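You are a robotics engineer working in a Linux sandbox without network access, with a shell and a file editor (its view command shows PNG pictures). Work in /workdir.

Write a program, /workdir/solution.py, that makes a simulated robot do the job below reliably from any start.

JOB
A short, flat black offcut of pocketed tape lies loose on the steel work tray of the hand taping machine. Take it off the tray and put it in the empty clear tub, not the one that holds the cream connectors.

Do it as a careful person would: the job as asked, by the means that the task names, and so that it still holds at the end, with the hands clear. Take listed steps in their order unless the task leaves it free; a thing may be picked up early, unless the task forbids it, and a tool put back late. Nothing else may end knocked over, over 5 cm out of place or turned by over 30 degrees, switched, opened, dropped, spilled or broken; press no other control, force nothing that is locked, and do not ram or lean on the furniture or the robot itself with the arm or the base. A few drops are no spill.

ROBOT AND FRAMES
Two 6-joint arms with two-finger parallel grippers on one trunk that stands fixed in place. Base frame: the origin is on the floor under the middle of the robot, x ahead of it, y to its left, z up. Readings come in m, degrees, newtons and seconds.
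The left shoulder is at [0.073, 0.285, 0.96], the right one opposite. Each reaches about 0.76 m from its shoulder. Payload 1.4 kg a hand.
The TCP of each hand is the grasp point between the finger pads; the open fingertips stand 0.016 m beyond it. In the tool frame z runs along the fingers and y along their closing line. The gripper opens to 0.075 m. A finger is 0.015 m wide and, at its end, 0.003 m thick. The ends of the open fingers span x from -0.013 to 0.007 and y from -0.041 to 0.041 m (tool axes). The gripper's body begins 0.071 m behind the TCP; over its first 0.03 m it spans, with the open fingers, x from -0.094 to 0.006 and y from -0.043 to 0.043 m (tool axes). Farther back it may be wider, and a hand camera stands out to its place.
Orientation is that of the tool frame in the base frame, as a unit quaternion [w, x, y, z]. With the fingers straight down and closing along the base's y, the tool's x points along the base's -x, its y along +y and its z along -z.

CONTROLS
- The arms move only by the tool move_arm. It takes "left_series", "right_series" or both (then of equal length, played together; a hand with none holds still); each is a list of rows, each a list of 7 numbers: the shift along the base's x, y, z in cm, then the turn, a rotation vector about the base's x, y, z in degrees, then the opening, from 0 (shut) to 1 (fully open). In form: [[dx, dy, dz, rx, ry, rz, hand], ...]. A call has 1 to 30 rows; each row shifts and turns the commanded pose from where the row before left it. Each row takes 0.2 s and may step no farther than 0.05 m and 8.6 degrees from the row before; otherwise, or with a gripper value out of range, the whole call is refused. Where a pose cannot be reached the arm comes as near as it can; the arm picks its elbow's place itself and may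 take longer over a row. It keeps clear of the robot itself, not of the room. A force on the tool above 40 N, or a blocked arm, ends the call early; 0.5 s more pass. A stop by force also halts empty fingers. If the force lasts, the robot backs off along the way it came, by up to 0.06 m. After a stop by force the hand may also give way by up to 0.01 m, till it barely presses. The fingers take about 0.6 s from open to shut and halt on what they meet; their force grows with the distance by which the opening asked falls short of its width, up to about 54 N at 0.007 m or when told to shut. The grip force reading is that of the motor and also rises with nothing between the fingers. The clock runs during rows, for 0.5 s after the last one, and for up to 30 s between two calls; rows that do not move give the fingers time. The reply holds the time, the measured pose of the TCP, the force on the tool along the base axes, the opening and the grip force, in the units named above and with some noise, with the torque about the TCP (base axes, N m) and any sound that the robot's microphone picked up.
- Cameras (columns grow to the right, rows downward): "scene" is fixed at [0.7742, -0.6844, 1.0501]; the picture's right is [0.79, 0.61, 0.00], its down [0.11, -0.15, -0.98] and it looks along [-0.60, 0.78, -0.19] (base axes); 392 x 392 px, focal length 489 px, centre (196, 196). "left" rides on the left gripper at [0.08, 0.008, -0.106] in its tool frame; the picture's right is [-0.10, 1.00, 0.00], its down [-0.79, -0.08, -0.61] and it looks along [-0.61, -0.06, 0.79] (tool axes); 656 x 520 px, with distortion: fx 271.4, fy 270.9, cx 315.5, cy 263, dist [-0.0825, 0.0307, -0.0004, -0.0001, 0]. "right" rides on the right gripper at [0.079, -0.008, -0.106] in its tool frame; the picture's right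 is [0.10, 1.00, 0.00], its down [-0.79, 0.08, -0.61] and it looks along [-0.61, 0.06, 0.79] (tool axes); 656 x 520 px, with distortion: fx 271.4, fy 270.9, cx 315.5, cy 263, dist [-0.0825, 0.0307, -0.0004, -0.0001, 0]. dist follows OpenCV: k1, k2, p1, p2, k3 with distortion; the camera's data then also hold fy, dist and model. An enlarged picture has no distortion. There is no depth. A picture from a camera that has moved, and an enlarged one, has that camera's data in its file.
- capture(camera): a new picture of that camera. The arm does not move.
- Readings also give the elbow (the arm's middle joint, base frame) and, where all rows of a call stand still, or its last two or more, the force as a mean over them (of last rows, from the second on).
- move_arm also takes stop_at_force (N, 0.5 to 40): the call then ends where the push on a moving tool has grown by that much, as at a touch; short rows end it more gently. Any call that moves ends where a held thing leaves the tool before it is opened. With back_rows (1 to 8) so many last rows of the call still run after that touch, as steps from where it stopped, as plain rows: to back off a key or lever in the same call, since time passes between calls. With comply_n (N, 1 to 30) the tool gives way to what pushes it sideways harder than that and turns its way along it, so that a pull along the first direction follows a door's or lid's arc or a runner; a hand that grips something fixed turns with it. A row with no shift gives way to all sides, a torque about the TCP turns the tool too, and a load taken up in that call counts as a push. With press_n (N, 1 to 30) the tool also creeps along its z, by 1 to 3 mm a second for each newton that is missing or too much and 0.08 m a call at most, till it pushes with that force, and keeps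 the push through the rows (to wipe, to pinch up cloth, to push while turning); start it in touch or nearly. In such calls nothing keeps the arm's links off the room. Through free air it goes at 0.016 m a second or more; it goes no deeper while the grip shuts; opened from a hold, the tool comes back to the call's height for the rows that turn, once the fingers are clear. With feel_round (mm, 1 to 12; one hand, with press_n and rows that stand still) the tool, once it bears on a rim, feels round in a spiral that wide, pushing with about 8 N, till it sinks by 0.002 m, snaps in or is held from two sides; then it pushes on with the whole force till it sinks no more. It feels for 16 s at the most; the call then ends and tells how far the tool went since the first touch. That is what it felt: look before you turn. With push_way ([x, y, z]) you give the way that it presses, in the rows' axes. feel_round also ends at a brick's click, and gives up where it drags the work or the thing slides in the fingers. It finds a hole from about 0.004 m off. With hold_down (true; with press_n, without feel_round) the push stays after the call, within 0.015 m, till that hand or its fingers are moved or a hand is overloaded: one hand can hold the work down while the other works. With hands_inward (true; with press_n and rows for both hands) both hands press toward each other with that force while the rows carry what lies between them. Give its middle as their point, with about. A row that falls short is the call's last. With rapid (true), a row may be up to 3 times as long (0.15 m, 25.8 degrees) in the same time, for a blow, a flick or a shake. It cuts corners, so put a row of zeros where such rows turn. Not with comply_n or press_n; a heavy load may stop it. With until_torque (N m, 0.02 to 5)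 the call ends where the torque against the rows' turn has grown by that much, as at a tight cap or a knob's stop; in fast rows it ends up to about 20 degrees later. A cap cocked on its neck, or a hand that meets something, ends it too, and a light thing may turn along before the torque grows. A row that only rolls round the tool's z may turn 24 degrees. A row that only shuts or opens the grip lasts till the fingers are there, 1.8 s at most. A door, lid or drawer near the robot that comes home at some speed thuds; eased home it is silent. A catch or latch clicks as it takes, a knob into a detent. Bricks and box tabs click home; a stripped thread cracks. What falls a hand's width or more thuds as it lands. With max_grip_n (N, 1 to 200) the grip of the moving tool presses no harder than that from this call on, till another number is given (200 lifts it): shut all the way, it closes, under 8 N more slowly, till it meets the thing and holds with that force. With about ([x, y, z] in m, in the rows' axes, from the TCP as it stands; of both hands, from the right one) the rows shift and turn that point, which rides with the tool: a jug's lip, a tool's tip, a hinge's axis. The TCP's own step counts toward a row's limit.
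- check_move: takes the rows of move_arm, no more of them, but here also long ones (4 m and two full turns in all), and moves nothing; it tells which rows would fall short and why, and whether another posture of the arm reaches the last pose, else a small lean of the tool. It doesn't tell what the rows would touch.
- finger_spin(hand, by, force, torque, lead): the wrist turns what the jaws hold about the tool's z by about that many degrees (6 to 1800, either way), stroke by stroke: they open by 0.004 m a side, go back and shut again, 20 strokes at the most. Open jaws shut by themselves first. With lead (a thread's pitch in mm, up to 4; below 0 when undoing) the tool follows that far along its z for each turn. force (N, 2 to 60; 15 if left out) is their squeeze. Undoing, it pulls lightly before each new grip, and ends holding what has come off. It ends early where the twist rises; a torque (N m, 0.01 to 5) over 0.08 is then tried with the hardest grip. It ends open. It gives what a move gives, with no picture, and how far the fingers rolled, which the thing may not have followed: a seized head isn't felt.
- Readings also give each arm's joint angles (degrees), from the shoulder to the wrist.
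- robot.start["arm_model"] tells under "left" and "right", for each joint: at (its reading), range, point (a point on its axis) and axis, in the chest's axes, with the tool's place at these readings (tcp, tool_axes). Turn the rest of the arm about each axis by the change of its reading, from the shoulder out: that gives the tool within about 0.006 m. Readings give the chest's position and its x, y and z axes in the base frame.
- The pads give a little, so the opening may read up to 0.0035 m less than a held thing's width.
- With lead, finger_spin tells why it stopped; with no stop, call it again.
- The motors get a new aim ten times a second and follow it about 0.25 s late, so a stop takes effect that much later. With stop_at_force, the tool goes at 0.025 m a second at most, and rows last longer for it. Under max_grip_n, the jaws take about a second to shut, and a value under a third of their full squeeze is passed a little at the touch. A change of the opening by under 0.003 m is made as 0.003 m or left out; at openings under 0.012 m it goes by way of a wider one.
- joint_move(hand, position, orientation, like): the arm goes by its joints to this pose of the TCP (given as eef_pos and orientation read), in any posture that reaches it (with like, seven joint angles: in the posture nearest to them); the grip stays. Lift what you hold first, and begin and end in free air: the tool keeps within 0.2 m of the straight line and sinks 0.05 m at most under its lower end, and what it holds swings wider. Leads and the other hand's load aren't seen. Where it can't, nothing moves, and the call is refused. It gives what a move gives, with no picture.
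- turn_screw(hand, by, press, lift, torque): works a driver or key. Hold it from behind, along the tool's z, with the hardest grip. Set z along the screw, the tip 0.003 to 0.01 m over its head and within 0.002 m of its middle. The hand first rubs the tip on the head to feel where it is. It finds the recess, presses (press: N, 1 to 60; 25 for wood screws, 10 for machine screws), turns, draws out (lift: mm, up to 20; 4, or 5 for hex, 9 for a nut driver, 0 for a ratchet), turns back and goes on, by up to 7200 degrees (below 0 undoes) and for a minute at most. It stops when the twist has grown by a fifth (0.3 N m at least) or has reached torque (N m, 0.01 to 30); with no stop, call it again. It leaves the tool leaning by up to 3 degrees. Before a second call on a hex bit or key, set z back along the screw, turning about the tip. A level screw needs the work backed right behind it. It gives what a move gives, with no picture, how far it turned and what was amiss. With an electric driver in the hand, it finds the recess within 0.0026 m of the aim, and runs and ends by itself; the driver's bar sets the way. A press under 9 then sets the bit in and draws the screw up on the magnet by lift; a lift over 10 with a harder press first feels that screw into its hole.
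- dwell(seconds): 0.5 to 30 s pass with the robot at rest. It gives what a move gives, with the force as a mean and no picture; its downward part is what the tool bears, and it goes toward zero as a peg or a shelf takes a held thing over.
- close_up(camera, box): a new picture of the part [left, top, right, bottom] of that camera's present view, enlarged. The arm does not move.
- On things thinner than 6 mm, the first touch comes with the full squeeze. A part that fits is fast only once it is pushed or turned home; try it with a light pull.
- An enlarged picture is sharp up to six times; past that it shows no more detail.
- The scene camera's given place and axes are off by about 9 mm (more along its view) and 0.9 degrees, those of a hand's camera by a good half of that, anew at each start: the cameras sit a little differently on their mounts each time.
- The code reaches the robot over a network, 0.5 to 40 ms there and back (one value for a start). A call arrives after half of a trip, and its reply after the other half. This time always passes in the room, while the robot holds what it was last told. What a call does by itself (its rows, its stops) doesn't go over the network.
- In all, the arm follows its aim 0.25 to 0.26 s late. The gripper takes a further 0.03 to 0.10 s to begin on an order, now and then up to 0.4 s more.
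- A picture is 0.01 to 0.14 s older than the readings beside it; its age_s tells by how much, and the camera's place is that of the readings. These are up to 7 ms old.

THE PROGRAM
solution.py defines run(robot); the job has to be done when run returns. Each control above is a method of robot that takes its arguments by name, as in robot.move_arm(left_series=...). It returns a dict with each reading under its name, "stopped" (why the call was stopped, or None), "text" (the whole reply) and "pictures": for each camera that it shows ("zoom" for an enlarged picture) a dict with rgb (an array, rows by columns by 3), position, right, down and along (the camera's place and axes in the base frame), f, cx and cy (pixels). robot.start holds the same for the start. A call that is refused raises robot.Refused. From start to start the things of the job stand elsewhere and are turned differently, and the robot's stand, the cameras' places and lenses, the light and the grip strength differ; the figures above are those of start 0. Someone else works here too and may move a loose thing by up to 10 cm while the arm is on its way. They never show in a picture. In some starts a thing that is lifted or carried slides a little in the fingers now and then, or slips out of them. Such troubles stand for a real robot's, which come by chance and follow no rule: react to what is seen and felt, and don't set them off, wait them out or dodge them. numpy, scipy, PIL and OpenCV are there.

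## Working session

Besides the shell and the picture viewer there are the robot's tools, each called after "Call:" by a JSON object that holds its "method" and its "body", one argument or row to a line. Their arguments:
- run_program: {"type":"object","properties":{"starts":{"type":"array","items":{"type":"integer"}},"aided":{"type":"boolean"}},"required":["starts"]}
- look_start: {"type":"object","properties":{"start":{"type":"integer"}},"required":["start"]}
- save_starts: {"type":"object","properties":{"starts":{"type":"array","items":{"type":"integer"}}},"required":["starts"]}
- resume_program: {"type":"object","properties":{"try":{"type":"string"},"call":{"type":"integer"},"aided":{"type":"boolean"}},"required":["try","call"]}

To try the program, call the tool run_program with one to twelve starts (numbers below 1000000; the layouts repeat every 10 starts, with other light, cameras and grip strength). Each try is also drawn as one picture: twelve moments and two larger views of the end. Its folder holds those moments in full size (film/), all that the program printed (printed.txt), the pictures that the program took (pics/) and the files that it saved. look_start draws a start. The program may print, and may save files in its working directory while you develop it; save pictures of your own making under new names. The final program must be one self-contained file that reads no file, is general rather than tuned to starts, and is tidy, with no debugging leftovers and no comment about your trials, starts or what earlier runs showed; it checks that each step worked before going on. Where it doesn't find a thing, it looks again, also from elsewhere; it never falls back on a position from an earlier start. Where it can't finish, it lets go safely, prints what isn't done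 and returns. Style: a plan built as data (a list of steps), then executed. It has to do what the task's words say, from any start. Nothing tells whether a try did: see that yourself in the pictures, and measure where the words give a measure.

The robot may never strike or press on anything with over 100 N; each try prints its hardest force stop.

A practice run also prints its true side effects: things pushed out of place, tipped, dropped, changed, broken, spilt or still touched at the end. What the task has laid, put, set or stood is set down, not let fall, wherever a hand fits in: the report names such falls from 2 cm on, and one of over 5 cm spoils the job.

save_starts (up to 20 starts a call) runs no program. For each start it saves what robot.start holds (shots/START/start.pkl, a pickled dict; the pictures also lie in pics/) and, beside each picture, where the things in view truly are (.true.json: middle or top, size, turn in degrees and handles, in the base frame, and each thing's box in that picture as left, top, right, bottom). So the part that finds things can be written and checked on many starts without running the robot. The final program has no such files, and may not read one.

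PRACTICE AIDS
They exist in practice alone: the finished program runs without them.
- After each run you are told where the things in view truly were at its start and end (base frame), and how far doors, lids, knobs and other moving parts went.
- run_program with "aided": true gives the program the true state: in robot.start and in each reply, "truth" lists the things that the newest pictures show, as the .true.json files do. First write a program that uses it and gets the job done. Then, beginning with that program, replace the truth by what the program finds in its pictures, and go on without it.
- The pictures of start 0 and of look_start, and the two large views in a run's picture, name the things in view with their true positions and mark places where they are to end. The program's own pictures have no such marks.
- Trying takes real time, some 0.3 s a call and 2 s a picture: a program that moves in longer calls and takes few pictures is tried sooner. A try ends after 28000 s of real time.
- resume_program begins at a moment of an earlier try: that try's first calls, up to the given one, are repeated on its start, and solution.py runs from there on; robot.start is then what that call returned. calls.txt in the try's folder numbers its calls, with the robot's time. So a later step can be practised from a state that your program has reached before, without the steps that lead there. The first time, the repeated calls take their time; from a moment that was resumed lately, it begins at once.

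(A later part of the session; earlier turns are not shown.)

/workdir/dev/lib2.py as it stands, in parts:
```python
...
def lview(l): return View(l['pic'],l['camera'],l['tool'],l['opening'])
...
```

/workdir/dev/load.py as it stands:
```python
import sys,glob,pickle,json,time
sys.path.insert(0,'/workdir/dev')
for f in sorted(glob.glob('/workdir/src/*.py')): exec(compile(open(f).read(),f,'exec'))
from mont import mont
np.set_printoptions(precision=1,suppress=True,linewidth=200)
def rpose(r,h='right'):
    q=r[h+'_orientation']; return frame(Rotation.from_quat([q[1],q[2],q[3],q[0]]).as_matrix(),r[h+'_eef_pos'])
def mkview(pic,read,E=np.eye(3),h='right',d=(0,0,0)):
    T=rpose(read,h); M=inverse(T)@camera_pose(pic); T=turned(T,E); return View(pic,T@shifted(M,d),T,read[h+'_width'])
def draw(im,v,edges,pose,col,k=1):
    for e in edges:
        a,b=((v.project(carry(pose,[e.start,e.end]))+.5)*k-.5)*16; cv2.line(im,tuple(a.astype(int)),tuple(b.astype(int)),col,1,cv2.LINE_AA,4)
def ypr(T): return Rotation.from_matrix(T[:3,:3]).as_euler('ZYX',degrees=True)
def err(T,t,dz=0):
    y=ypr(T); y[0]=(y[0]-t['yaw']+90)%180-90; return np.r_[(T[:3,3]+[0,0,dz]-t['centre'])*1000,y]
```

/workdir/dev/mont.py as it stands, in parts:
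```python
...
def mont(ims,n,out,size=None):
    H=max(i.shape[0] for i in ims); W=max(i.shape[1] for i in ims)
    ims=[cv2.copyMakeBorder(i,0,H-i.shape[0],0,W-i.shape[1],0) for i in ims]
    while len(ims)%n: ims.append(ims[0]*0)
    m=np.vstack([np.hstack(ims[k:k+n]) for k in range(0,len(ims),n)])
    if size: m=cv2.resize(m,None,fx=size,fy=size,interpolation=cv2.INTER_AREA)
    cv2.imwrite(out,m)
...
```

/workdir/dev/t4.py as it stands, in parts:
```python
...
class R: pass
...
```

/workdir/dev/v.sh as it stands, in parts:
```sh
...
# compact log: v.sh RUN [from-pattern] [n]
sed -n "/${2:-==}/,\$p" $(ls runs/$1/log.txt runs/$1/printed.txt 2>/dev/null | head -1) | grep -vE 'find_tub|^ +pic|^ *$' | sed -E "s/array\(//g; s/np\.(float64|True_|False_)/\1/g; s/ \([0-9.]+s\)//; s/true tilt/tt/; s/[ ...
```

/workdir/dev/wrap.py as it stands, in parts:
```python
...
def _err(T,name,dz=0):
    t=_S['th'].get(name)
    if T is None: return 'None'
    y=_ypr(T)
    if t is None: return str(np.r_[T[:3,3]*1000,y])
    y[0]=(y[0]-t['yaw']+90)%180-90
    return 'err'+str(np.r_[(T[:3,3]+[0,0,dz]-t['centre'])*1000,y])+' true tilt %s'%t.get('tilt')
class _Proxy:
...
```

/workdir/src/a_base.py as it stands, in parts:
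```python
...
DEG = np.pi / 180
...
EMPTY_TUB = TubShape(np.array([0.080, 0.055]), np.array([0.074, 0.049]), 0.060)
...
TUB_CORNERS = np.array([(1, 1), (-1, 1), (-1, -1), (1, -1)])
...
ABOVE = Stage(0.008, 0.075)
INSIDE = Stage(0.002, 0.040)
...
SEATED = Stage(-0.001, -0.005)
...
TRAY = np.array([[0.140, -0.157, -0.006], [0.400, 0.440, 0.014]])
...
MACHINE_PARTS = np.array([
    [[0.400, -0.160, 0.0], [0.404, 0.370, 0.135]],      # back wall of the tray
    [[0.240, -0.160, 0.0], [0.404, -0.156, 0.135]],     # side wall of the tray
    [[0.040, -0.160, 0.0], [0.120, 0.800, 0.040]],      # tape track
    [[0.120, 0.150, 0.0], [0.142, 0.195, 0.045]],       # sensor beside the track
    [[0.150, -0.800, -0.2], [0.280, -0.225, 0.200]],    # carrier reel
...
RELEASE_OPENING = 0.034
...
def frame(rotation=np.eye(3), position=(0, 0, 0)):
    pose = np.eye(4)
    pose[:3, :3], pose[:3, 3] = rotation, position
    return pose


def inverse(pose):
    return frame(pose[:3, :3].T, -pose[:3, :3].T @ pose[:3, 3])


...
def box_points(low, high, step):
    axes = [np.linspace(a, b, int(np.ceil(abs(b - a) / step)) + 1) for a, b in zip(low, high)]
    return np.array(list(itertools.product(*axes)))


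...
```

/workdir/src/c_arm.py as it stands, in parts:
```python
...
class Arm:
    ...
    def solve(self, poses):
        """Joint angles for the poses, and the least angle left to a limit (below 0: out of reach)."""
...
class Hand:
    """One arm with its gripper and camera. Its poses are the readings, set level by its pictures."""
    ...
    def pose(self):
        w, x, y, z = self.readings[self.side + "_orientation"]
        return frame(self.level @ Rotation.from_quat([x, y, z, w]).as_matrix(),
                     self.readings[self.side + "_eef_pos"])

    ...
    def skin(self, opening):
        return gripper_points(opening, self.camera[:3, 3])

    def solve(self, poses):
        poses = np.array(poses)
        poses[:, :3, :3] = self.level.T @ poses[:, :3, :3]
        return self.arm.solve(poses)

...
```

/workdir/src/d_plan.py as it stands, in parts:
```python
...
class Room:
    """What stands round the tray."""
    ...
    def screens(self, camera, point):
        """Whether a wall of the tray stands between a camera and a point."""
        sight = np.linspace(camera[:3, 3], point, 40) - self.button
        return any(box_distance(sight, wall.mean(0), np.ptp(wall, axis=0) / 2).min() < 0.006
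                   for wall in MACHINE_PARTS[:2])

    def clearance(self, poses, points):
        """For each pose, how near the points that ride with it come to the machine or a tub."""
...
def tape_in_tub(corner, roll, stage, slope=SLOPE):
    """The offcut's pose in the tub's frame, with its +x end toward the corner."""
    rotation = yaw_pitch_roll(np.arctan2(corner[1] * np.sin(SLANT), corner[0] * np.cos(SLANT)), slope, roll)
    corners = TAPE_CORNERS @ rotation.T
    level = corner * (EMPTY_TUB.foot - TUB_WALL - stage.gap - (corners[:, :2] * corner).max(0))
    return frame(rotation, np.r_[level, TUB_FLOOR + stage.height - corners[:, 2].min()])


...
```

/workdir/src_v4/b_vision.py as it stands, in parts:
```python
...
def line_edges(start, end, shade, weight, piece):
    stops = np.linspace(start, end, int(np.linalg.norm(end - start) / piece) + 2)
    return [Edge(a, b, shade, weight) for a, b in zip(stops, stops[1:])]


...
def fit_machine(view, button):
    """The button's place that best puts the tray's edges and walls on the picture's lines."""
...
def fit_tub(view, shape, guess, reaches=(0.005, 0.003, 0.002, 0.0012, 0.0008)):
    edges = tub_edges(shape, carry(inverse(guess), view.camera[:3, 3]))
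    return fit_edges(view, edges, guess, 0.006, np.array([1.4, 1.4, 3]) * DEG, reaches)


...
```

```bash
cd /workdir && for d in runs/020_*; do echo $d; grep MISS $d/log.txt | sed -E 's/ +/ /g; s/MISS //' | tr '\n' ' '; echo; done; echo; sed -E "s/array\(//g; s/np\.(float64|True_|False_)/\1/g; s/  +/ /g; s/ \([0-9.]+s\)//; s/true tilt/tt/; s/[']//g; s/ w [0-9.]+ [0-9.]+//" runs/020_start90/log.txt | cut -c1-160 | sed -n '/== choose/,$p' | head -75
```

```text
runs/020_start90
 [-2.6 -2.9 2.7] Fz 1.2  [ 0.2 1.6 -3.4] Fz 1.3  [-0.3 -2.5 2.1] Fz 2.0  [-1.6 -4.8 10.1] Fz 7.3  [ 1.8 -4.5 21.3] Fz 5.0  [ 1.2 -0.5 0.6] Fz -1.0  [-2.6 2. 3.9] Fz 1.6  [ 0. -1.3 -0.5] Fz 0.7  [-0.3 -0.5 0.2] Fz 1.4  [ 0.4 -1.6 -1.9] Fz 1.7  [ 1.1 -3.2 0.6] Fz 2.0 
runs/020_start92
 [-0.9 -1.9 2.6] Fz -0.6  [-1.1 -0.5 -0.2] Fz -0.5  [-1.2 0.6 -0.9] Fz 0.4  [-0.3 -0.4 4.3] Fz 0.8  [ 1.3 -2.4 5.8] Fz 3.9 
runs/020_start93
 [-1.4 1.1 1.3] Fz -0.8  [ 0.6 -0.8 7.7] Fz 0.8  [-1.2 1.9 -3.1] Fz 1.6  [-0. -0.1 0.4] Fz 2.4  [ 2.1 -3.6 1.9] Fz 2.4 
runs/020_start94
 [ 0.3 0.6 -3.7] Fz -0.7  [ 0.7 -0.1 -0.7] Fz -0.6  [-0. -0.3 1.1] Fz -1.1  [-0.7 -2.6 5.9] Fz 2.5  [-0.7 -2.2 4.7] Fz 3.2 
runs/020_start95
 [-1.6 -2.2 1.7] Fz 1.4  [ 0.2 -0.1 -2.5] Fz -0.2  [ 0.2 0.5 -1.2] Fz -0.7  [0.3 0.8 0.7] Fz 2.3  [ 0.2 -0.7 3. ] Fz 3.6 
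runs/020_start96
 [ 0.2 0.7 -2.7] Fz -2.4  [-0. -1.5 1.9] Fz -1.0  [-0.2 1.2 0.4] Fz -2.0  [-1. -1.6 9. ] Fz 2.7  [ 0.3 -1.4 3.6] Fz 3.5 
runs/020_start97
 [-0.1 -1. -1.1] Fz 1.9  [ 0.1 0.8 -3.8] Fz 0.4  [-0.7 -0.8 0.1] Fz -1.9  [-0.5 -0.6 2.5] Fz 0.8  [-0.4 -1.1 3.8] Fz 3.7 
runs/020_start98
 [-0.5 0.9 2.2] Fz 0.9  [-0.4 -0.3 -2.2] Fz 0.2  [ 0.2 -0.6 -5.6] Fz -0.2  [ 1.3 -2.2 -8. ] Fz 1.4  [ 0.1 0.1 -1. ] Fz 1.8 
runs/020_start99
 [ 0.5 -1.8 -1.5] Fz 1.3  [ 2.1 -0.1 -5.3] Fz 0.8  [ 0.4 0.3 -2. ] Fz 1.2  [ 1.3 -2.2 -6.9] Fz 3.4  [ 1. -1.9 2.5] Fz 4.3 

== choose a hold
 best_hold ([-10.5, 0. , 13. ]), [ 0., 0., 180.]))
== approach the offcut
 mv r 28 t=23.7 cmd [ -9.9 -215.8 -146.2] [-29.9 -3.1 103.1] pos [ 376.2 -143.5 813.5] F [1.6, 1.8, -0.6] 
 pic 6 None
 find_tub (err[-1.4 16.8 -0.5 -0.5 -1.5 0.7] tt 0, 0.65 0.64)
== line up over the offcut
 pic 7 [119, 0, 518, 316]
 find_tape (err[-0.8 17.4 1.3 -0.4 2. -0.2] tt 0, 0.65 1.00)
 see_tape_again (tip in tape, [-13.9, 1. , 57.2]), cam, [ 1.4, -1.3, 1.6]), float64(0.74))
 mv r 6 t=26.3 cmd [ -1.5 -5.5 -31.5] [-0.6 0.2 -0. ] pos [ 378. -146.4 790.5] F [-0.3, -0.2, 0.7] 
 mv r 3 t=27.5 cmd [-2.2 -0.2 -2.2] [-0.3 0.1 0.3] pos [ 374.6 -147.6 786.7] F [-1.2, -0.4, 0.4] 
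 pic 8 [120, 0, 535, 328]
 find_tape (err[-1.2 17. 0.8 -0.2 2. -0.3] tt 0, 0.59 1.00)
 see_tape_again (tip in tape, [-10.7, -1. , 30.9]), cam, [ 1.4, -1.3, 1.6]), float64(0.74))
 mv r 4 t=29.2 cmd [ -1. -2.7 -15.8] [-0.3 0.2 -0.3] pos [ 373. -150.1 770.5] F [-0.2, 0.5, 2.1] 
 mv r 3 t=30.3 cmd [3.1 3. 4. ] [ 0.2 -0.7 -0.1] pos [ 374.1 -149.1 771.7] F [-2.0, -1.2, -0.2] 
 pic 9 [113, 0, 550, 346]
 find_tape (err[-1.3 17. 0.7 -0.2 2.1 -0.2] tt 0, 0.56 1.00)
 see_tape_again (tip in tape, [-9.2, -1.8, 16. ]), cam, [ 1.4, -1.3, 1.6]), float64(0.74))
== grip the offcut
 mv r 9 t=33.0 cmd [ -1.9 -1.5 -29.1] [0.1 0.8 0.1] pos [ 374.5 -149.5 753.6] F [-3.7, -1.7, 8.2] 
 mv r 4 t=34.3 cmd [ 2.9 2.7 -3. ] [ 0.4 -0. 0.3] pos [ 375.1 -149.7 753.3] F [-3.4, -1.9, 9.9] 
 mv r 3 t=37.1 cmd [0. 0. 0.] [0. 0. 0.] pos [ 379.2 -147.2 753.4] F [-1.0, 0.2, 7.8] 
== lift the offcut
 mv r 9 t=40.4 cmd [ 5.4 3.6 89.3] [ 0.7 -1.1 0. ] pos [ 380. -146.6 824.4] F [-2.8, -2.6, -1.7] 
 mv r 3 t=41.5 cmd [-0.8 -0.6 10.5] [-0.7 -0.4 -0.5] pos [ 378.3 -147.6 832.9] F [-0.3, -0.6, -2.1] 
 pic 10 [124, 0, 589, 368]
 find_tape (err[-0.3 16.1 1.2 -0.2 3.1 -0.6] tt 1, 0.46 0.85)
== carry it to the empty tub
 choose_placing ([1, 1]), -4, yaw, -56, hold, [-11.7, -0.5, 15.1]), [ 0.5, -3.3, 180. ]))
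 sighting_poses (16, [20.6, -2.6, 37. ]), [122.9, 16. , -4. ]))
 mv r 30 t=48.6 cmd [90.3 18.7 37.2] [ 18.2 -15.8 -150.6] pos [ 469.9 -125.8 878.7] F [-6.1, -1.3, -0.9] 
 mv r 4 t=50.0 cmd [13.7 -0.2 4.3] [ 2. -1.8 -9.8] pos [ 483.5 -125.6 882.6] F [-4.2, -1.9, -0.8] 
 pic 11 [97, 0, 551, 359]
 find_tape (err[-0.7 7.3 4.8 -0.4 19.2 -4.5] tt 20, 0.68 0.87)
 look_into_tub (low wall 9.9 z 104.6 | high wall -11.9 z 157.1..164.5 | ypr [28.2 19.2 -4.3], tip, [-10.3, -0.6, 0.7]), [ -0. , -7.2, 180. ]))
 find_tub (err[-1. 8.3 3.2 -0.6 -0.5 0.8] tt 0, 0.60 0.70)
== lower one end into the tub
 mv r 6 t=52.7 cmd [ 24.5 -45.1 -18.1] [ 3.4 2.9 -0.5] pos [ 508.5 -171.7 864.8] F [0.2, 1.3, 0.9] 
 mv r 9 t=55.0 cmd [-10. 7.6 -37.6] [0. 0.5 0.6] pos [ 503.2 -167.3 831.4] F [-0.1, -1.1, 1.2] 
 MISS [-2.6 -2.9 2.7] Fz 1.2
 pic 12 [124, 0, 583, 363]
 find_tape (err[ 0.6 6.6 4. -0.6 16.1 -4.5] tt 16, 0.62 0.87)
 look_into_tub (low wall -11.3 z 46.5 | high wall 4.4 z 90.8..98.3 | ypr [27. 16.1 -4.4], tip, [-10.3, -0.6, 0.7]), [ -0.1, -7.2, 180. ]))
 find_tub (err[ 1.5 7. 2.6 0.5 -0.1 -0.7] tt 0, 0.54 0.63)
== seat it under the rim
 mv r 6 t=58.5 cmd [ -7.3 4.8 -15.3] [-0.5 0.2 0.9] pos [ 494. -161.5 812.8] F [-5.8, -1.7, 1.3] 
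 MISS [ 0.2 1.6 -3.4] Fz 1.3
 mv r 4 t=59.8 cmd [ -2.2 1.8 -11.4] [-0.2 -0.2 -0.1] pos [ 495.4 -159.4 807.3] F [-0.7, 0.1, 2.0] 
 MISS [-0.3 -2.5 2.1] Fz 2.0
 mv r 5 t=61.3 cmd [ -4.3 1.7 -15.3] [0.5 0.5 0.1] pos [ 496.7 -159.5 803.3] F [3.8, 2.2, 7.3] 
 MISS [-1.6 -4.8 10.1] Fz 7.3
 mv r 7 t=63.2 cmd [ -5. 1. -20.1] [1.5 1.2 0.2] pos [ 498.8 -158.2 799.6] F [-2.5, 2.2, 14.9] 
 mv r 4 t=64.5 cmd [12. -0.8 26.5] [0. 0. 0.] pos [ 496.1 -156.2 804.5] F [-8.8, -0.6, 5.0] 
 MISS [ 1.8 -4.5 21.3] Fz 5.0
Setback in seat it under the rim: something is in the way below the hand
 mv r 7 t=66.5 cmd [ 5.2 1.4 68.7] [ 0.4 -1.4 -0. ] pos [ 494.8 -155.9 849.1] F [-1.3, 0.1, -2.2] 
 mv r 4 t=67.8 cmd [ 1.3 -0.3 13.3] [-0.7 -1.5 -0.1] pos [ 496.5 -155. 863. ] F [2.6, 1.3, -1.0] 
 MISS [ 1.2 -0.5 0.6] Fz -1.0
== carry it to the empty tub
 choose_placing ([-1, -1]), -4, yaw, 124, hold, [-12.8, -0.6, 16.5]), [ -0.1, -7.2, 180. ]))
 sighting_poses (12, [0., 0., 0.]), [-56.5, 16. , -4. ]))
 mv r 30 t=75.3 cmd [-28.2 14.6 45.1] [ -6.1 9.7 146.2] pos [ 471.4 -143.7 916.5] F [-6.0, -2.9, -0.1] 
 mv r 9 t=78.2 cmd [ 10.2 3.6 -50.9] [ 3.1 -0.3 33.5] pos [ 479.3 -135.2 861.2] F [2.3, 1.6, -0.6] 
 pic 13 [110, 0, 568, 363]
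 find_tape (err[ 2.2 12.3 1.3 -0.2 22.3 -4.6] tt 22, 0.64 0.87)
 look_into_tub (low wall -18.2 z 63.1 | high wall 6.5 z 123.8..131.2 | ypr [-153.2 22.3 -4.8], tip, [-11.7, -0.6, 5. ]), [ -0.2, -13.9, 180. ]))
 find_tub (err[ 3.9 13.2 2.3 -0.3 -1.6 -1.5] tt 0, 0.56 0.70)
== lower one end into the tub
 mv r 6 t=81.5 cmd [-2.4 10. 6.2] [-3.4 -5.7 -1.2] pos [ 477.2 -128.9 865.3] F [-3.7, -2.2, -1.6] 
 mv r 8 t=83.6 cmd [ 5.5 -4.9 -41.7] [-0.1 0.7 -0.2] pos [ 485.3 -128.6 835.9] F [-1.1, 0.9, 1.6] 
 MISS [-2.6 2. 3.9] Fz 1.6
 pic 14 [118, 0, 580, 366]
 find_tape (err[ 0.9 12.8 1.8 -0.5 15.6 -3.5] tt 16, 0.52 0.86)
```

```bash
cd /workdir && cat dev/t32.py | head -40; ls shots | head -30; head -30 runs/020_start90/log.txt | cut -c1-150
```

```text
exec(open('/workdir/dev/t4.py').read().split("if __name")[0])
import re
r=R(); r.start=pickle.load(open('shots/0/start.pkl','rb')); h=Hand(r,'right'); h.level=np.eye(3)
for line in open('a.txt').readlines()+open('b.txt').readlines():
    if 'nohold' not in line: continue
    v=[float(x) for x in re.findall(r'-?\d+\.?\d*',line[line.index('b['):])]
    b=np.array([v[0]/1e3,v[1]/1e3,.722]); room=Room(b); room.tub=frame(turn([0,0,v[4]*DEG]),(b[0]+v[2]/1e3,b[1]+v[3]/1e3,.736))
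    room.connector_tub=frame(turn([0,0,-86*DEG]),(b[0]+.242,room.tub[1,3]+.25,.736)); tape=frame(turn([0,0,v[7]*DEG]),(b[0]+v[5]/1e3,b[1]+v[6]/1e3,.739))
    out=''
    for k in range(4):
        try: best_hold(h,room,tape); out+='ok'; break
        except Setback: pass
        try: p,s=best_drag(h,room,tape); tape=shifted(tape,.45*s); out+='d'
        except Setback: out+='X '+line; break
    print(out,end=' ',flush=True)
0
1
10
11
12
13
14
15
16
17
18
19
2
3
4
5
6
7
8
9
level [-0.9  4.6 -2.9]
== find the machine
== park the left hand
      mv l 14 t=3.8 cmd [-52.5 252.1  13.2] [-1.8 -3.9 -1.2] pos [ 221.5  250.3 1003.8] F [1.8, -1.3, 1.7] w 75.0 0.0  
== survey the tray
      mv r 15 t=7.4 cmd [101.  179.3 -74.2] [-0.  -3.9  3.1] pos [391.7 -91.2 953.6] F [-4.1, -4.0, -1.2] w 75.0 0.0  
    pic 0 None
    pic 1 [153, 46, 481, 307]
     find_tape ('err[-1.9 19.9 -3.6 -0.3  1.5 -0.3] true tilt 0', '0.73 1.00') (0.5s)
     find_tub ('err[-2.2 19.4  8.8  0.  -1.5  0.5] true tilt 0', '0.52 0.89') (1.3s)
     find_tub ('err[-1.5 18.9 -4.  -1.3 -0.5 -0.3] true tilt 0', '0.62 0.89') (1.9s)
    pic 2 [160, 148, 357, 304]
      mv r 14 t=14.7 cmd [ -5.9 159.   12.4] [12.2 -9.4  0.8] pos [387.3  68.6 967.2] F [-4.0, -5.8, -2.6] w 75.0 0.1  
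    pic 3 None
    pic 4 [56, 0, 442, 306]
     find_tub ('err[-5.8 28.8 -6.4 -0.2 -2.4  0. ] true tilt 0', '0.62 0.67') (1.9s)
    pic 5 [0, 109, 205, 272]
== choose a hold
     best_hold (array([-10.5,   0. ,  13. ]), array([  0.,   0., 180.])) (0.7s)
== approach the offcut
      mv r 28 t=23.7 cmd [  -9.9 -215.8 -146.2] [-29.9  -3.1 103.1] pos [ 376.2 -143.5  813.5] F [1.6, 1.8, -0.6] w 44.0 0.2  
    pic 6 None
     find_tub ('err[-1.4 16.8 -0.5 -0.5 -1.5  0.7] true tilt 0', '0.65 0.64') (0.5s)
== line up over the offcut
    pic 7 [119, 0, 518, 316]
     find_tape ('err[-0.8 17.4  1.3 -0.4  2.  -0.2] true tilt 0', '0.65 1.00') (0.4s)
     see_tape_again ('tip in tape', array([-13.9,   1. ,  57.2]), 'cam', array([ 1.4, -1.3,  1.6]), np.float64(0.74)) (0.4s)
      mv r 6 t=26.3 cmd [ -1.5  -5.5 -31.5] [-0.6  0.2 -0. ] pos [ 378.  -146.4  790.5] F [-0.3, -0.2, 0.7] w 44.0 0.1  
      mv r 3 t=27.5 cmd [-2.2 -0.2 -2.2] [-0.3  0.1  0.3] pos [ 374.6 -147.6  786.7] F [-1.2, -0.4, 0.4] w 44.0 0.1  
    pic 8 [120, 0, 535, 328]
```

View /workdir/runs/020_start90/film.png

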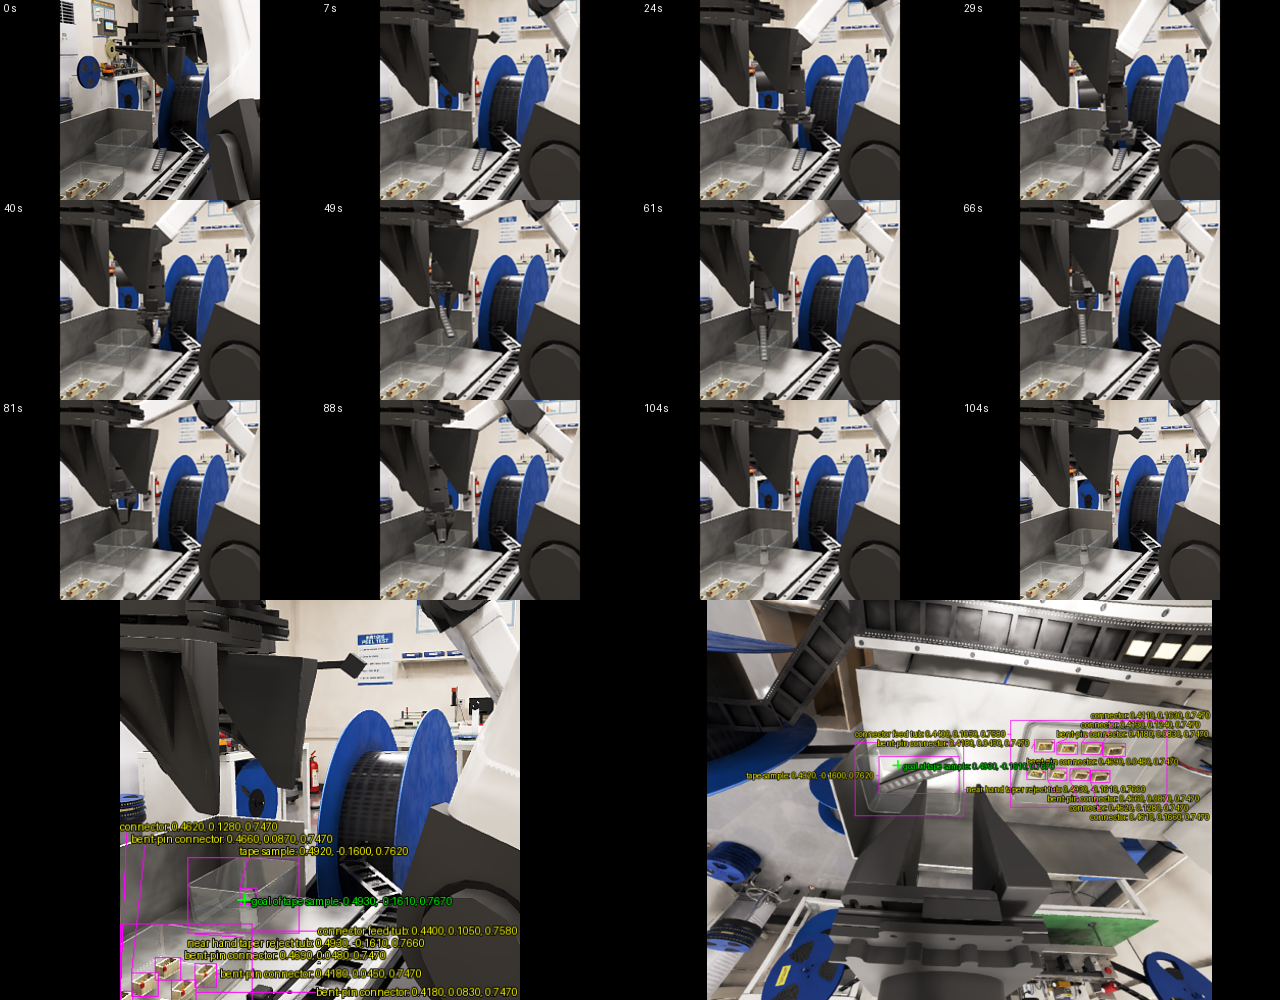

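```bash
cd /workdir && cat > dev/t46.py <<'E'
exec(open('/workdir/dev/t4.py').read().split("if __name")[0])
np.set_printoptions(precision=2)
r=R(); r.start=pickle.load(open('shots/0/start.pkl','rb')); h=Hand(r,'right')
for run in ('020_start90','019_start90','019_start80','019_start60'):
  L=pickle.load(open('runs/%s/log.pkl'%run,'rb'))
  l=[x for x in L if x['tag'][:4]=='lowe'][0]; th={t['name']:t for t in l['truth']}
  h.level=l['tool'][:3,:3]@rpose(l['read'])[:3,:3].T
  print(run,'button err',(l['button']-(.198,-.09,.722))*1000,'tub err',err(l['tub'],th['near hand taper reject tub'],.03), 'buttons',[((x['button']-(.198,-.09,.722))*1000).round() for x in L[1:6]])
  room=Room(l['button']); room.tub=l['tub']; hold=l['hold']; skin=h.skin(RELEASE_OPENING)
  for corner in TUB_CORNERS:
    o=[]
    for roll in (-16,-8,-4,0,4,8,16):
      way=[room.tub@tape_in_tub(corner,roll*DEG,s)@hold for s in (ABOVE,INSIDE,SEATED)]
      o.append('%d: j%.0f c%.0f o%.0f%s'%(roll,h.solve(way)[1].min()/DEG,room.clearance(way[1:],skin).min()*1000,((inverse(room.tub)@way[1]@h.camera)[2,3]-.06)*1000,' S'*room.screens(way[1]@h.camera,room.tub[:3,3])))
    print('  ',corner,' | '.join(o))
E
python3 dev/t46.py
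```

```text
020_start90 button err [-6.84 -2.85  7.16] tub err [ 1.22  7.19  3.58 -0.63 -0.    0.  ] buttons [array([-2.,  6., 13.]), array([-2.,  6., 13.]), array([-2.,  6., 13.]), array([-7., -3.,  7.]), array([-7., -3.,  7.])]
   [1 1] -16: j30 c-2 o118 | -8: j25 c-2 o121 | -4: j22 c-2 o122 | 0: j19 c-2 o122 | 4: j15 c-2 o123 | 8: j11 c-2 o123 | 16: j-57 c-2 o122
   [-1  1] -16: j-57 c-1 o118 | -8: j10 c-1 o121 | -4: j14 c-2 o122 | 0: j17 c-2 o122 | 4: j19 c-1 o123 | 8: j22 c0 o123 | 16: j26 c4 o122
   [-1 -1] -16: j-4 c-0 o118 | -8: j13 c6 o121 | -4: j14 c9 o122 | 0: j14 c4 o122 | 4: j15 c-0 o123 | 8: j16 c0 o123 | 16: j18 c-0 o122
   [ 1 -1] -16: j-7 c-0 o118 | -8: j-7 c-2 o121 | -4: j-7 c-2 o122 | 0: j-7 c-2 o122 | 4: j-7 c-2 o123 | 8: j-7 c-2 o123 | 16: j-6 c-2 o122
019_start90 button err [-7.   -2.86  7.62] tub err [ 0.26  7.23  3.18 -0.45 -0.    0.  ] buttons [array([-2.,  7., 13.]), array([-2.,  7., 13.]), array([-2.,  7., 13.]), array([-7., -3.,  8.]), array([-7., -3.,  8.])]
   [1 1] -16: j31 c-2 o109 | -8: j27 c-2 o112 | -4: j24 c-2 o113 | 0: j21 c-2 o113 | 4: j17 c1 o114 | 8: j13 c4 o114 | 16: j-4 c-2 o113
   [-1  1] -16: j5 c-2 o109 | -8: j14 c-2 o112 | -4: j17 c-1 o113 | 0: j20 c-2 o113 | 4: j23 c-2 o114 | 8: j25 c-2 o114 | 16: j29 c0 o113
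   [-1 -1] -16: j-5 c-2 o109 | -8: j11 c1 o112 | -4: j12 c1 o113 | 0: j12 c-2 o113 | 4: j13 c-1 o114 | 8: j14 c-2 o114 | 16: j15 c-1 o113
   [ 1 -1] -16: j-9 c3 o109 | -8: j-9 c2 o112 | -4: j-9 c-1 o113 | 0: j-9 c-2 o113 | 4: j-9 c-2 o114 | 8: j-8 c-2 o114 | 16: j-7 c-1 o113
019_start80 button err [ 5.28 -7.05  0.  ] tub err [-0.5   8.88  3.21  0.06 -0.    0.  ] buttons [array([ 5., -7.,  0.]), array([ 5., -7.,  0.]), array([ 5., -7.,  0.]), array([ 5., -7.,  0.]), array([ 5., -7.,  0.])]
   [1 1] -16: j29 c-2 o99 | -8: j28 c2 o102 | -4: j25 c5 o103 | 0: j22 c8 o103 | 4: j19 c11 o104 | 8: j15 c9 o104 | 16: j-0 c4 o104
   [-1  1] -16: j9 c-1 o99 | -8: j17 c-2 o102 | -4: j20 c-2 o103 | 0: j23 c-2 o103 | 4: j25 c-2 o104 | 8: j27 c-1 o104 | 16: j30 c3 o104
   [-1 -1] -16: j-57 c-1 o99 | -8: j9 c6 o102 | -4: j9 c2 o103 | 0: j10 c-1 o103 | 4: j10 c-1 o104 | 8: j11 c-2 o104 | 16: j13 c-2 o104
   [ 1 -1] -16: j-12 c5 o99 | -8: j-12 c10 o102 | -4: j-11 c10 o103 | 0: j-11 c8 o103 | 4: j-11 c5 o104 | 8: j-10 c3 o104 | 16: j-57 c-2 o104
019_start60 button err [ 2.45 -5.62  0.  ] tub err [-0.2   8.45  2.45  0.25 -0.   -0.  ] buttons [array([ 2., -6.,  0.]), array([ 2., -6.,  0.]), array([ 2., -6.,  0.]), array([ 2., -6.,  0.]), array([ 2., -6.,  0.])]
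   [1 1] -16: j29 c-2 o97 | -8: j28 c2 o100 | -4: j26 c5 o101 | 0: j23 c8 o101 | 4: j19 c12 o102 | 8: j15 c10 o102 | 16: j1 c5 o102
   [-1  1] -16: j10 c-2 o97 | -8: j18 c-1 o100 | -4: j21 c-2 o101 | 0: j24 c-2 o101 | 4: j26 c-2 o102 | 8: j28 c-1 o102 | 16: j30 c-1 o102
   [-1 -1] -16: j-57 c-1 o97 | -8: j8 c3 o100 | -4: j8 c-2 o101 | 0: j9 c-1 o101 | 4: j9 c-1 o102 | 8: j10 c-2 o102 | 16: j12 c-2 o102
   [ 1 -1] -16: j-13 c6 o97 | -8: j-12 c11 o100 | -4: j-12 c10 o101 | 0: j-11 c8 o101 | 4: j-11 c5 o102 | 8: j-10 c3 o102 | 16: j-57 c-2 o102
```

```bash
cd /workdir && cat > dev/t47.py <<'E'
exec(open('/workdir/dev/lib2.py').read())
def mdata():
    if os.path.exists('dev/mach.pkl'): return pickle.load(open('dev/mach.pkl','rb'))
    D=[]
    for d in sorted(glob.glob('runs/01[1-9]*')+glob.glob('runs/02*')):
        L=pickle.load(open(d+'/log.pkl','rb'))
        if L[0]['box'] is not None or L[0]['tag'][:4]!='surv': continue
        th={t['name']:t for t in L[0]['truth']}
        bt=np.array(th['near hand taper feed button']['centre'])*(1,1,0)+(0,0,.722)
        l=L[0]; l['camera']=L[1]['camera']
        # frame error from the tape fit and the tub fit in the survey
        m=[x for x in L[3:] if x['tub'] is not None and x['tape'] is not None][0]
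        v=lview(L[2]); f=fit_tub(v,EMPTY_TUB,m['tub']); 
        et=err(L[2]['tape'],th['tape sample'])[:3]
        D.append((d[5:],l,bt,et,L[1]['button']))
    pickle.dump(D,open('dev/mach.pkl','wb')); return D
if __name__=='__main__':
    for d,l,bt,et,b in mdata():
        print(d,'prior',(l['button']-bt)*1000-et,'fit',(b-bt)*1000-et,'tape err',et,'REJ'*int(np.allclose(b,l['button'])))
E
python3 dev/t47.py | sort -k1.11,1.11 
```

```text
Traceback (most recent call last):
  File "/workdir/dev/t47.py", line 18, in <module>
    for d,l,bt,et,b in mdata():
                       ~~~~~^^
  File "/workdir/dev/t47.py", line 14, in mdata
    et=err(L[2]['tape'],th['tape sample'])[:3]
       ~~~^^^^^^^^^^^^^^^^^^^^^^^^^^^^^^^^
  File "<string>", line 15, in err
  File "<string>", line 13, in ypr
TypeError: 'NoneType' object is not subscriptable
```

```bash
cd /workdir && sed -i "s/        et=err(L\[2\]\['tape'\]/        if L[2]['tape'] is None: continue\n        et=err(L[2]['tape']/" dev/t47.py && python3 dev/t47.py | sort -k1.11,1.11 
```

```text
Traceback (most recent call last):
  File "/workdir/dev/t47.py", line 19, in <module>
    for d,l,bt,et,b in mdata():
                       ~~~~~^^
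  File "/workdir/dev/t47.py", line 6, in mdata
    L=pickle.load(open(d+'/log.pkl','rb'))
                  ~~~~^^^^^^^^^^^^^^^^^^^
FileNotFoundError: [Errno 2] No such file or directory: 'runs/015_start74/log.pkl'
```

```bash
cd /workdir && sed -i "s/        L=pickle.load(open(d+'\/log.pkl','rb'))/        if not os.path.exists(d+'\/log.pkl'): continue\n        L=pickle.load(open(d+'\/log.pkl','rb'))/" dev/t47.py && python3 dev/t47.py | sort -k1.11,1.11 
```

```text
012_start50 prior [  6.7 -16.1   3.2] fit [  0.7 -11.7  10.9] tape err [-3.3 20.6 -3.2] 
018_start60 prior [  4.7 -28.6   5.3] fit [  4.7 -28.6   5.3] tape err [-2.2 23.  -5.3] REJ
018_start70 prior [ -3.3 -18.7   3.8] fit [ -3.3 -18.7   3.8] tape err [-4.8 21.6 -3.8] REJ
019_start60 prior [  4.3 -28.3   5.1] fit [  4.3 -28.3   5.1] tape err [-1.8 22.7 -5.1] REJ
019_start80 prior [  8.  -30.8   4.7] fit [  8.  -30.8   4.7] tape err [-2.7 23.8 -4.7] REJ
019_start90 prior [  4.2 -16.6   3.8] fit [  0.  -12.8  16.6] tape err [-1.7 19.3 -3.8] 
020_start90 prior [  4.4 -17.1   3.6] fit [ -0.1 -13.9  16.6] tape err [-1.9 19.9 -3.6] 
012_start51 prior [-0.3 -8.1  2.4] fit [-0.3 -8.1  2.4] tape err [ 3.1  4.9 -2.4] REJ
018_start61 prior [-0.2 -8.9  1.9] fit [ 1.8 -0.9  4. ] tape err [ 3.5  3.7 -1.9] 
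018_start71 prior [-8.  -2.   0.5] fit [ 1.8 -1.   2.1] tape err [ 2.8  2.5 -0.5] 
019_start61 prior [-0.8 -8.7  2. ] fit [-0.8 -8.7  2. ] tape err [ 4.1  3.5 -2. ] REJ
019_start81 prior [-0.3 -5.   1. ] fit [ 1.8 -1.1  2.9] tape err [ 2.7  2.4 -1. ] 
019_start91 prior [-0.9 -6.4  1.1] fit [ 1.9 -1.4  2.7] tape err [ 2.8  2.2 -1.1] 
012_start52 prior [ -3.3 -11.8   2.2] fit [ 0.9 -1.   2.1] tape err [12.  14.3 -2.2] 
018_start62 prior [ 3.5 -8.6 -1.2] fit [ 1.  -1.   1.7] tape err [ 1.3 12.6  1.2] 
018_start72 prior [-1.7  0.6 -8.7] fit [ 1.3 -2.3  0.7] tape err [-5.9  5.2  8.7] 
020_start92 prior [ -3.4 -10.7  -1.9] fit [ 1.1 -1.3  1.6] tape err [ 1.6 11.7  1.9] 
012_start53 prior [ 0.5 -2.5  0.9] fit [ 1.3 -1.7  2.4] tape err [ 1.9  0.7 -0.9] 
018_start63 prior [-3.3 -3.   0.7] fit [ 1.4 -0.9  3.4] tape err [ 2.7  2.  -0.7] 
018_start73 prior [-0.1 -1.4  0.7] fit [ 1.4 -0.9  3.9] tape err [ 3.7  1.6 -0.7] 
020_start93 prior [  5.9 -10.3   3. ] fit [  5.9 -10.3   3. ] tape err [ 4.7  1.6 -3. ] REJ
012_start54 prior [ 5.8 -4.4  2.5] fit [ 5.8 -4.4  2.5] tape err [ 2.5 -2.9 -2.5] REJ
013_start64 prior [-2.2 -4.8  2.4] fit [-2.2 -4.8  2.4] tape err [ 2.3 -4.  -2.4] REJ
014_start74 prior [-3.4  4.   2.3] fit [-3.4  4.   2.3] tape err [ 2.3 -4.1 -2.3] REJ
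017_start74 prior [-3.5  3.9  2.3] fit [-3.5  3.9  2.3] tape err [ 2.4 -4.  -2.3] REJ
017_start84 prior [-4.6 -2.   0.9] fit [-4.6 -2.   0.9] tape err [ 1.9 -4.5 -0.9] REJ
020_start94 prior [-0.4  4.4 -9. ] fit [ 1.  -0.5  1.4] tape err [-2.4 -5.5  9. ] 
012_start55 prior [-1.6 -4.9 -1.9] fit [0.1 0.9 3.4] tape err [ 0.7 10.5  1.9] 
013_start65 prior [-4.  -6.5  0.4] fit [ 0.6 -0.7  0.9] tape err [ 1.4  9.  -0.4] 
017_start75 prior [-0.3 -4.4 -0.2] fit [ 0.7 -0.3  2. ] tape err [2.5 7.3 0.2] 
020_start95 prior [-7.1 -2.1 -0.8] fit [ 0.9 -0.7  0.7] tape err [-0.4  8.5  0.8] 
012_start56 prior [-6.9  0.   2.4] fit [-6.9  0.   2.4] tape err [ 5.   3.2 -2.4] REJ
017_start76 prior [ 0.4 -3.1 -4.9] fit [ 0.4 -3.1 -4.9] tape err [-7.  -1.5  4.9] REJ
018_start66 prior [-3.9 -0.2  1.5] fit [-3.9 -0.2  1.5] tape err [ 4.7  2.9 -1.5] REJ
020_start96 prior [-1.5 -7.6  1.8] fit [ 0.9 -1.1  3.6] tape err [ 4.8  1.3 -1.8] 
012_start57 prior [ 2.9 -2.3  4.6] fit [ 0.9 -2.8  2.7] tape err [ 4.3 -2.4 -4.6] 
018_start67 prior [ 0.4 -2.   3.5] fit [ 1.3 -2.2  2.1] tape err [ 2.4  0.1 -3.5] 
018_start77 prior [ 1.  -1.8 -5.4] fit [ 1.4 -2.1  1.6] tape err [-7.5 -0.   5.4] 
020_start97 prior [-0.6 -6.4  3.3] fit [ 1.3 -1.5  1.7] tape err [ 1.5  1.5 -3.3] 
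012_start58 prior [-4.  -0.3  0.7] fit [0.4 0.2 4.2] tape err [ 5.2 -3.7 -0.7] 
014_start68 prior [-6.9 -3.7  0.5] fit [ 0.2 -0.   3.4] tape err [ 3.2 -1.5 -0.5] 
020_start98 prior [-2.6 -1.4  1.6] fit [ 0.  -0.2  3.1] tape err [ 4.8 -3.1 -1.6] 
012_start59 prior [ 3.2 -7.5  1.8] fit [ 1.2 -1.4  2.2] tape err [ 1.1  5.4 -1.8] 
018_start69 prior [-1.6 -5.1  1.1] fit [ 1.2 -1.4  2.3] tape err [ 0.8  5.  -1.1] 
020_start99 prior [ 2.3 -1.7  2.2] fit [ 1.3 -1.   2. ] tape err [-0.4  5.4 -0.7] 
```

```bash
cd /workdir && cat > dev/t48.py <<'E'
exec(open('/workdir/dev/t47.py').read().split("if __name")[0])
_fe=fit_edges; LAST={}
def fit_edges(view,edges,guess,*a):
    f=_fe(view,edges,guess,*a); LAST.update(edges=edges,guess=guess,fit=f); return f
ims=[]
for d,l,bt,et,b in mdata():
    if d in sys.argv[1:]:
        v=lview(l); fit_machine(v,l['button']); im=v.rgb[:,:,::-1].copy(); g=LAST['guess']
        fit_machine(v,bt+et/1000); f=LAST['fit']; print(d,f.score,f.seen)
        draw(im,v,LAST['edges'],g,(0,0,255)); draw(im,v,LAST['edges'],f.pose,(0,255,0)); ims.append(im)
mont(ims,2,'t.png')
E
python3 dev/t48.py 019_start80 020_start90 020_start93 017_start84
```

```text
017_start84 0.19582010764737465 0.7297297297297297
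019_start80 0.2140561532021962 0.7162162162162162
020_start90 0.27304573281650146 0.6216216216216216
020_start93 0.1931652939766009 0.8108108108108109
```

View /workdir/t.png

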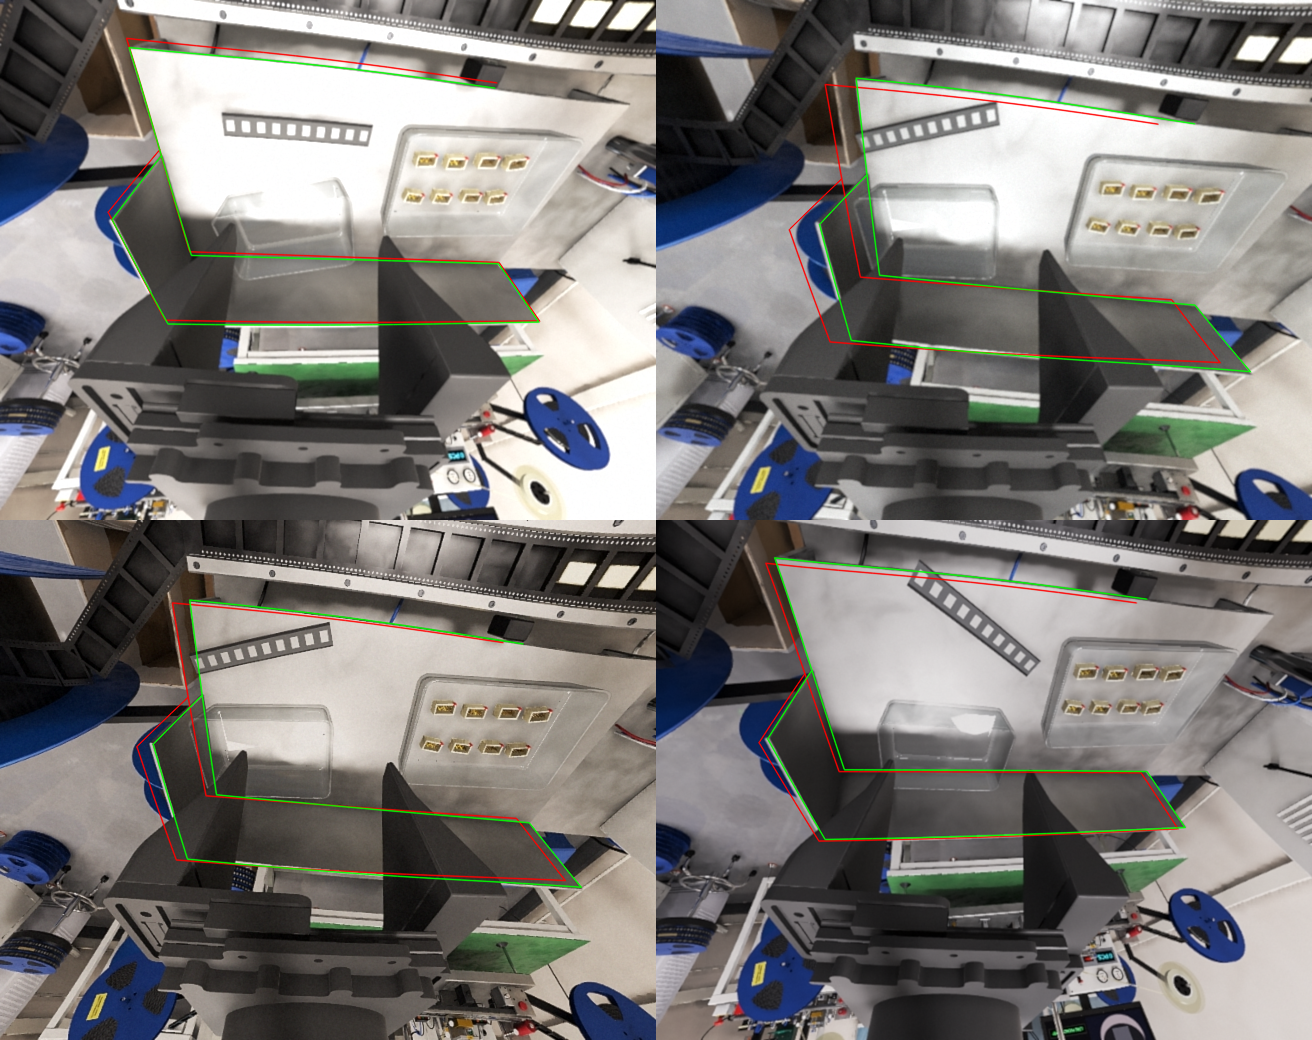

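```bash
cd /workdir && cat > dev/t49.py <<'E'
exec(open('/workdir/dev/t47.py').read().split("if __name")[0])
def fits_machine(view, button):
    (front, side, _), (back, _, floor) = TRAY
    wall_front, (_, wall_end, top), ridge = MACHINE_PARTS[1, 0, 0], MACHINE_PARTS[0, 1], back + 0.002
    middle = np.array([(front + back) / 2, 0, floor])
    outline = np.array([(front, 0.2, floor), (front, side, floor), (wall_front, side, floor),
                        (wall_front, side, top), (ridge, side, top), (ridge, wall_end, top),
                        (back, wall_end, floor), (back, side, floor), (wall_front, side, floor)]) - middle
    edges = [edge for a, b in zip(outline, outline[1:]) for edge in line_edges(a, b, 0, 1, 0.03)]
    fits = [fit_edges(view, edges, frame(position=button + middle + shift), 0.008, 1 * DEG, (0.006, 0.004, 0.003, 0.002)) for shift in box_points((-.012,-.03,0),(.012,.03,0),.015)]
    return [(f.score,f.seen,f.pose[:3,3]-middle) for f in fits]
for d,l,bt,et,b in sorted(mdata(),key=lambda x:x[0][-1]):
    t=time.time(); F=fits_machine(lview(l),l['button']); F=[(s,n,(p-bt)*1000-et) for s,n,p in F]; F.sort(key=lambda f:-f[0])
    wrong=[f for f in F if np.linalg.norm(f[2])>8]
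    print(d,'%.2f %.2f'%F[0][:2],F[0][2],'n',len(F)-len(wrong),'wrong',wrong and '%.2f'%wrong[0][0],'%.1fs'%(time.time()-t))
E
python3 dev/t49.py
```

```text
012_start50 0.28 0.72 [  1.2 -13.2   9. ] n 6 wrong 0.28 0.9s
018_start60 0.21 0.61 [ 1.3 -0.4  7. ] n 3 wrong 0.19 1.0s
018_start70 0.27 0.61 [-22.4 -16.6  17.4] n 4 wrong 0.27 1.0s
019_start60 0.21 0.62 [ 1.1 -0.4  7.6] n 3 wrong 0.19 0.9s
019_start80 0.20 0.70 [ 1.3 -0.5  6.3] n 3 wrong 0.19 0.9s
019_start90 0.27 0.62 [ 1.6 -1.3  3.2] n 6 wrong 0.24 0.9s
020_start90 0.27 0.62 [ 1.8 -1.3  3.3] n 6 wrong 0.25 1.0s
012_start51 0.19 0.77 [ 1.7 -0.7  4.1] n 10 wrong 0.18 0.9s
018_start61 0.23 0.78 [-21.8   7.1  19.5] n 9 wrong 0.23 1.0s
018_start71 0.32 0.68 [-22.3   2.6  12.8] n 6 wrong 0.32 0.9s
019_start61 0.24 0.80 [-22.    6.2  18.6] n 8 wrong 0.24 0.9s
019_start81 0.21 0.80 [ 2.  -1.6  2.4] n 9 wrong 0.21 0.8s
019_start91 0.25 0.76 [-12.3   5.6  14.7] n 8 wrong 0.25 0.8s
012_start52 0.26 0.76 [-22.5 -18.3  13.9] n 6 wrong 0.26 0.9s
018_start62 0.23 0.78 [ 1.1 -1.   1.6] n 10 wrong 0.20 0.9s
018_start72 0.28 0.72 [-23.1   2.1  12.7] n 8 wrong 0.28 0.9s
020_start92 0.29 0.76 [-23.2   3.6  14.9] n 6 wrong 0.29 0.9s
012_start53 0.26 0.80 [-22.    6.3  17.3] n 11 wrong 0.26 0.9s
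018_start63 0.27 0.74 [-22.3   7.   18.6] n 8 wrong 0.27 0.9s
018_start73 0.22 0.74 [-21.8   8.   19. ] n 11 wrong 0.22 0.9s
020_start93 0.20 0.81 [ 1.  -0.9  4.1] n 11 wrong 0.17 0.9s
012_start54 0.19 0.80 [ 0.7 -1.1  1.8] n 12 wrong 0.18 1.0s
013_start64 0.28 0.76 [-19.3   1.2  11.4] n 8 wrong 0.28 1.1s
014_start74 0.21 0.73 [-20.7 -12.   12.4] n 6 wrong 0.21 1.0s
017_start74 0.22 0.73 [-21.  -12.1  12.7] n 6 wrong 0.22 1.0s
017_start84 0.21 0.76 [-23.5   6.1  16.9] n 8 wrong 0.21 1.1s
020_start94 0.24 0.72 [-21.1   3.8  12.3] n 8 wrong 0.24 1.0s
012_start55 0.24 0.76 [-3.4  1.4  5.5] n 9 wrong 0.23 1.0s
013_start65 0.21 0.66 [-23.7   5.7  16.3] n 6 wrong 0.21 1.1s
017_start75 0.24 0.78 [-23.3   7.4  17.8] n 8 wrong 0.24 1.1s
020_start95 0.28 0.68 [-23.3   3.7  13.5] n 6 wrong 0.28 1.0s
012_start56 0.19 0.73 [-20.3 -12.3  14.5] n 6 wrong 0.19 1.0s
017_start76 0.22 0.76 [-23.1   5.8  17.8] n 11 wrong 0.22 1.0s
018_start66 0.22 0.74 [0.8 3.  5.4] n 9 wrong 0.19 1.0s
020_start96 0.26 0.76 [-11.5   5.5  14.4] n 9 wrong 0.26 0.9s
012_start57 0.21 0.72 [ 0.6 -1.7  3.6] n 11 wrong 0.19 0.9s
018_start67 0.26 0.73 [-23.5   6.3  18.6] n 10 wrong 0.26 0.9s
018_start77 0.25 0.72 [-21.8  -4.8   1.5] n 8 wrong 0.25 1.1s
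020_start97 0.31 0.65 [-23.4   9.5  24.1] n 7 wrong 0.31 1.0s
012_start58 0.25 0.76 [0.1 5.1 5.3] n 7 wrong 0.24 0.9s
014_start68 0.21 0.70 [ 0.5 -0.3  3.1] n 8 wrong 0.20 1.0s
020_start98 0.24 0.78 [-23.4   7.   18.1] n 8 wrong 0.24 0.9s
012_start59 0.23 0.72 [  0.5 -15.1   4.6] n 10 wrong 0.23 0.9s
018_start69 0.26 0.62 [-23.4   8.9  22.4] n 8 wrong 0.26 0.9s
020_start99 0.22 0.70 [  1.  -14.7   3.4] n 11 wrong 0.22 1.0s
```

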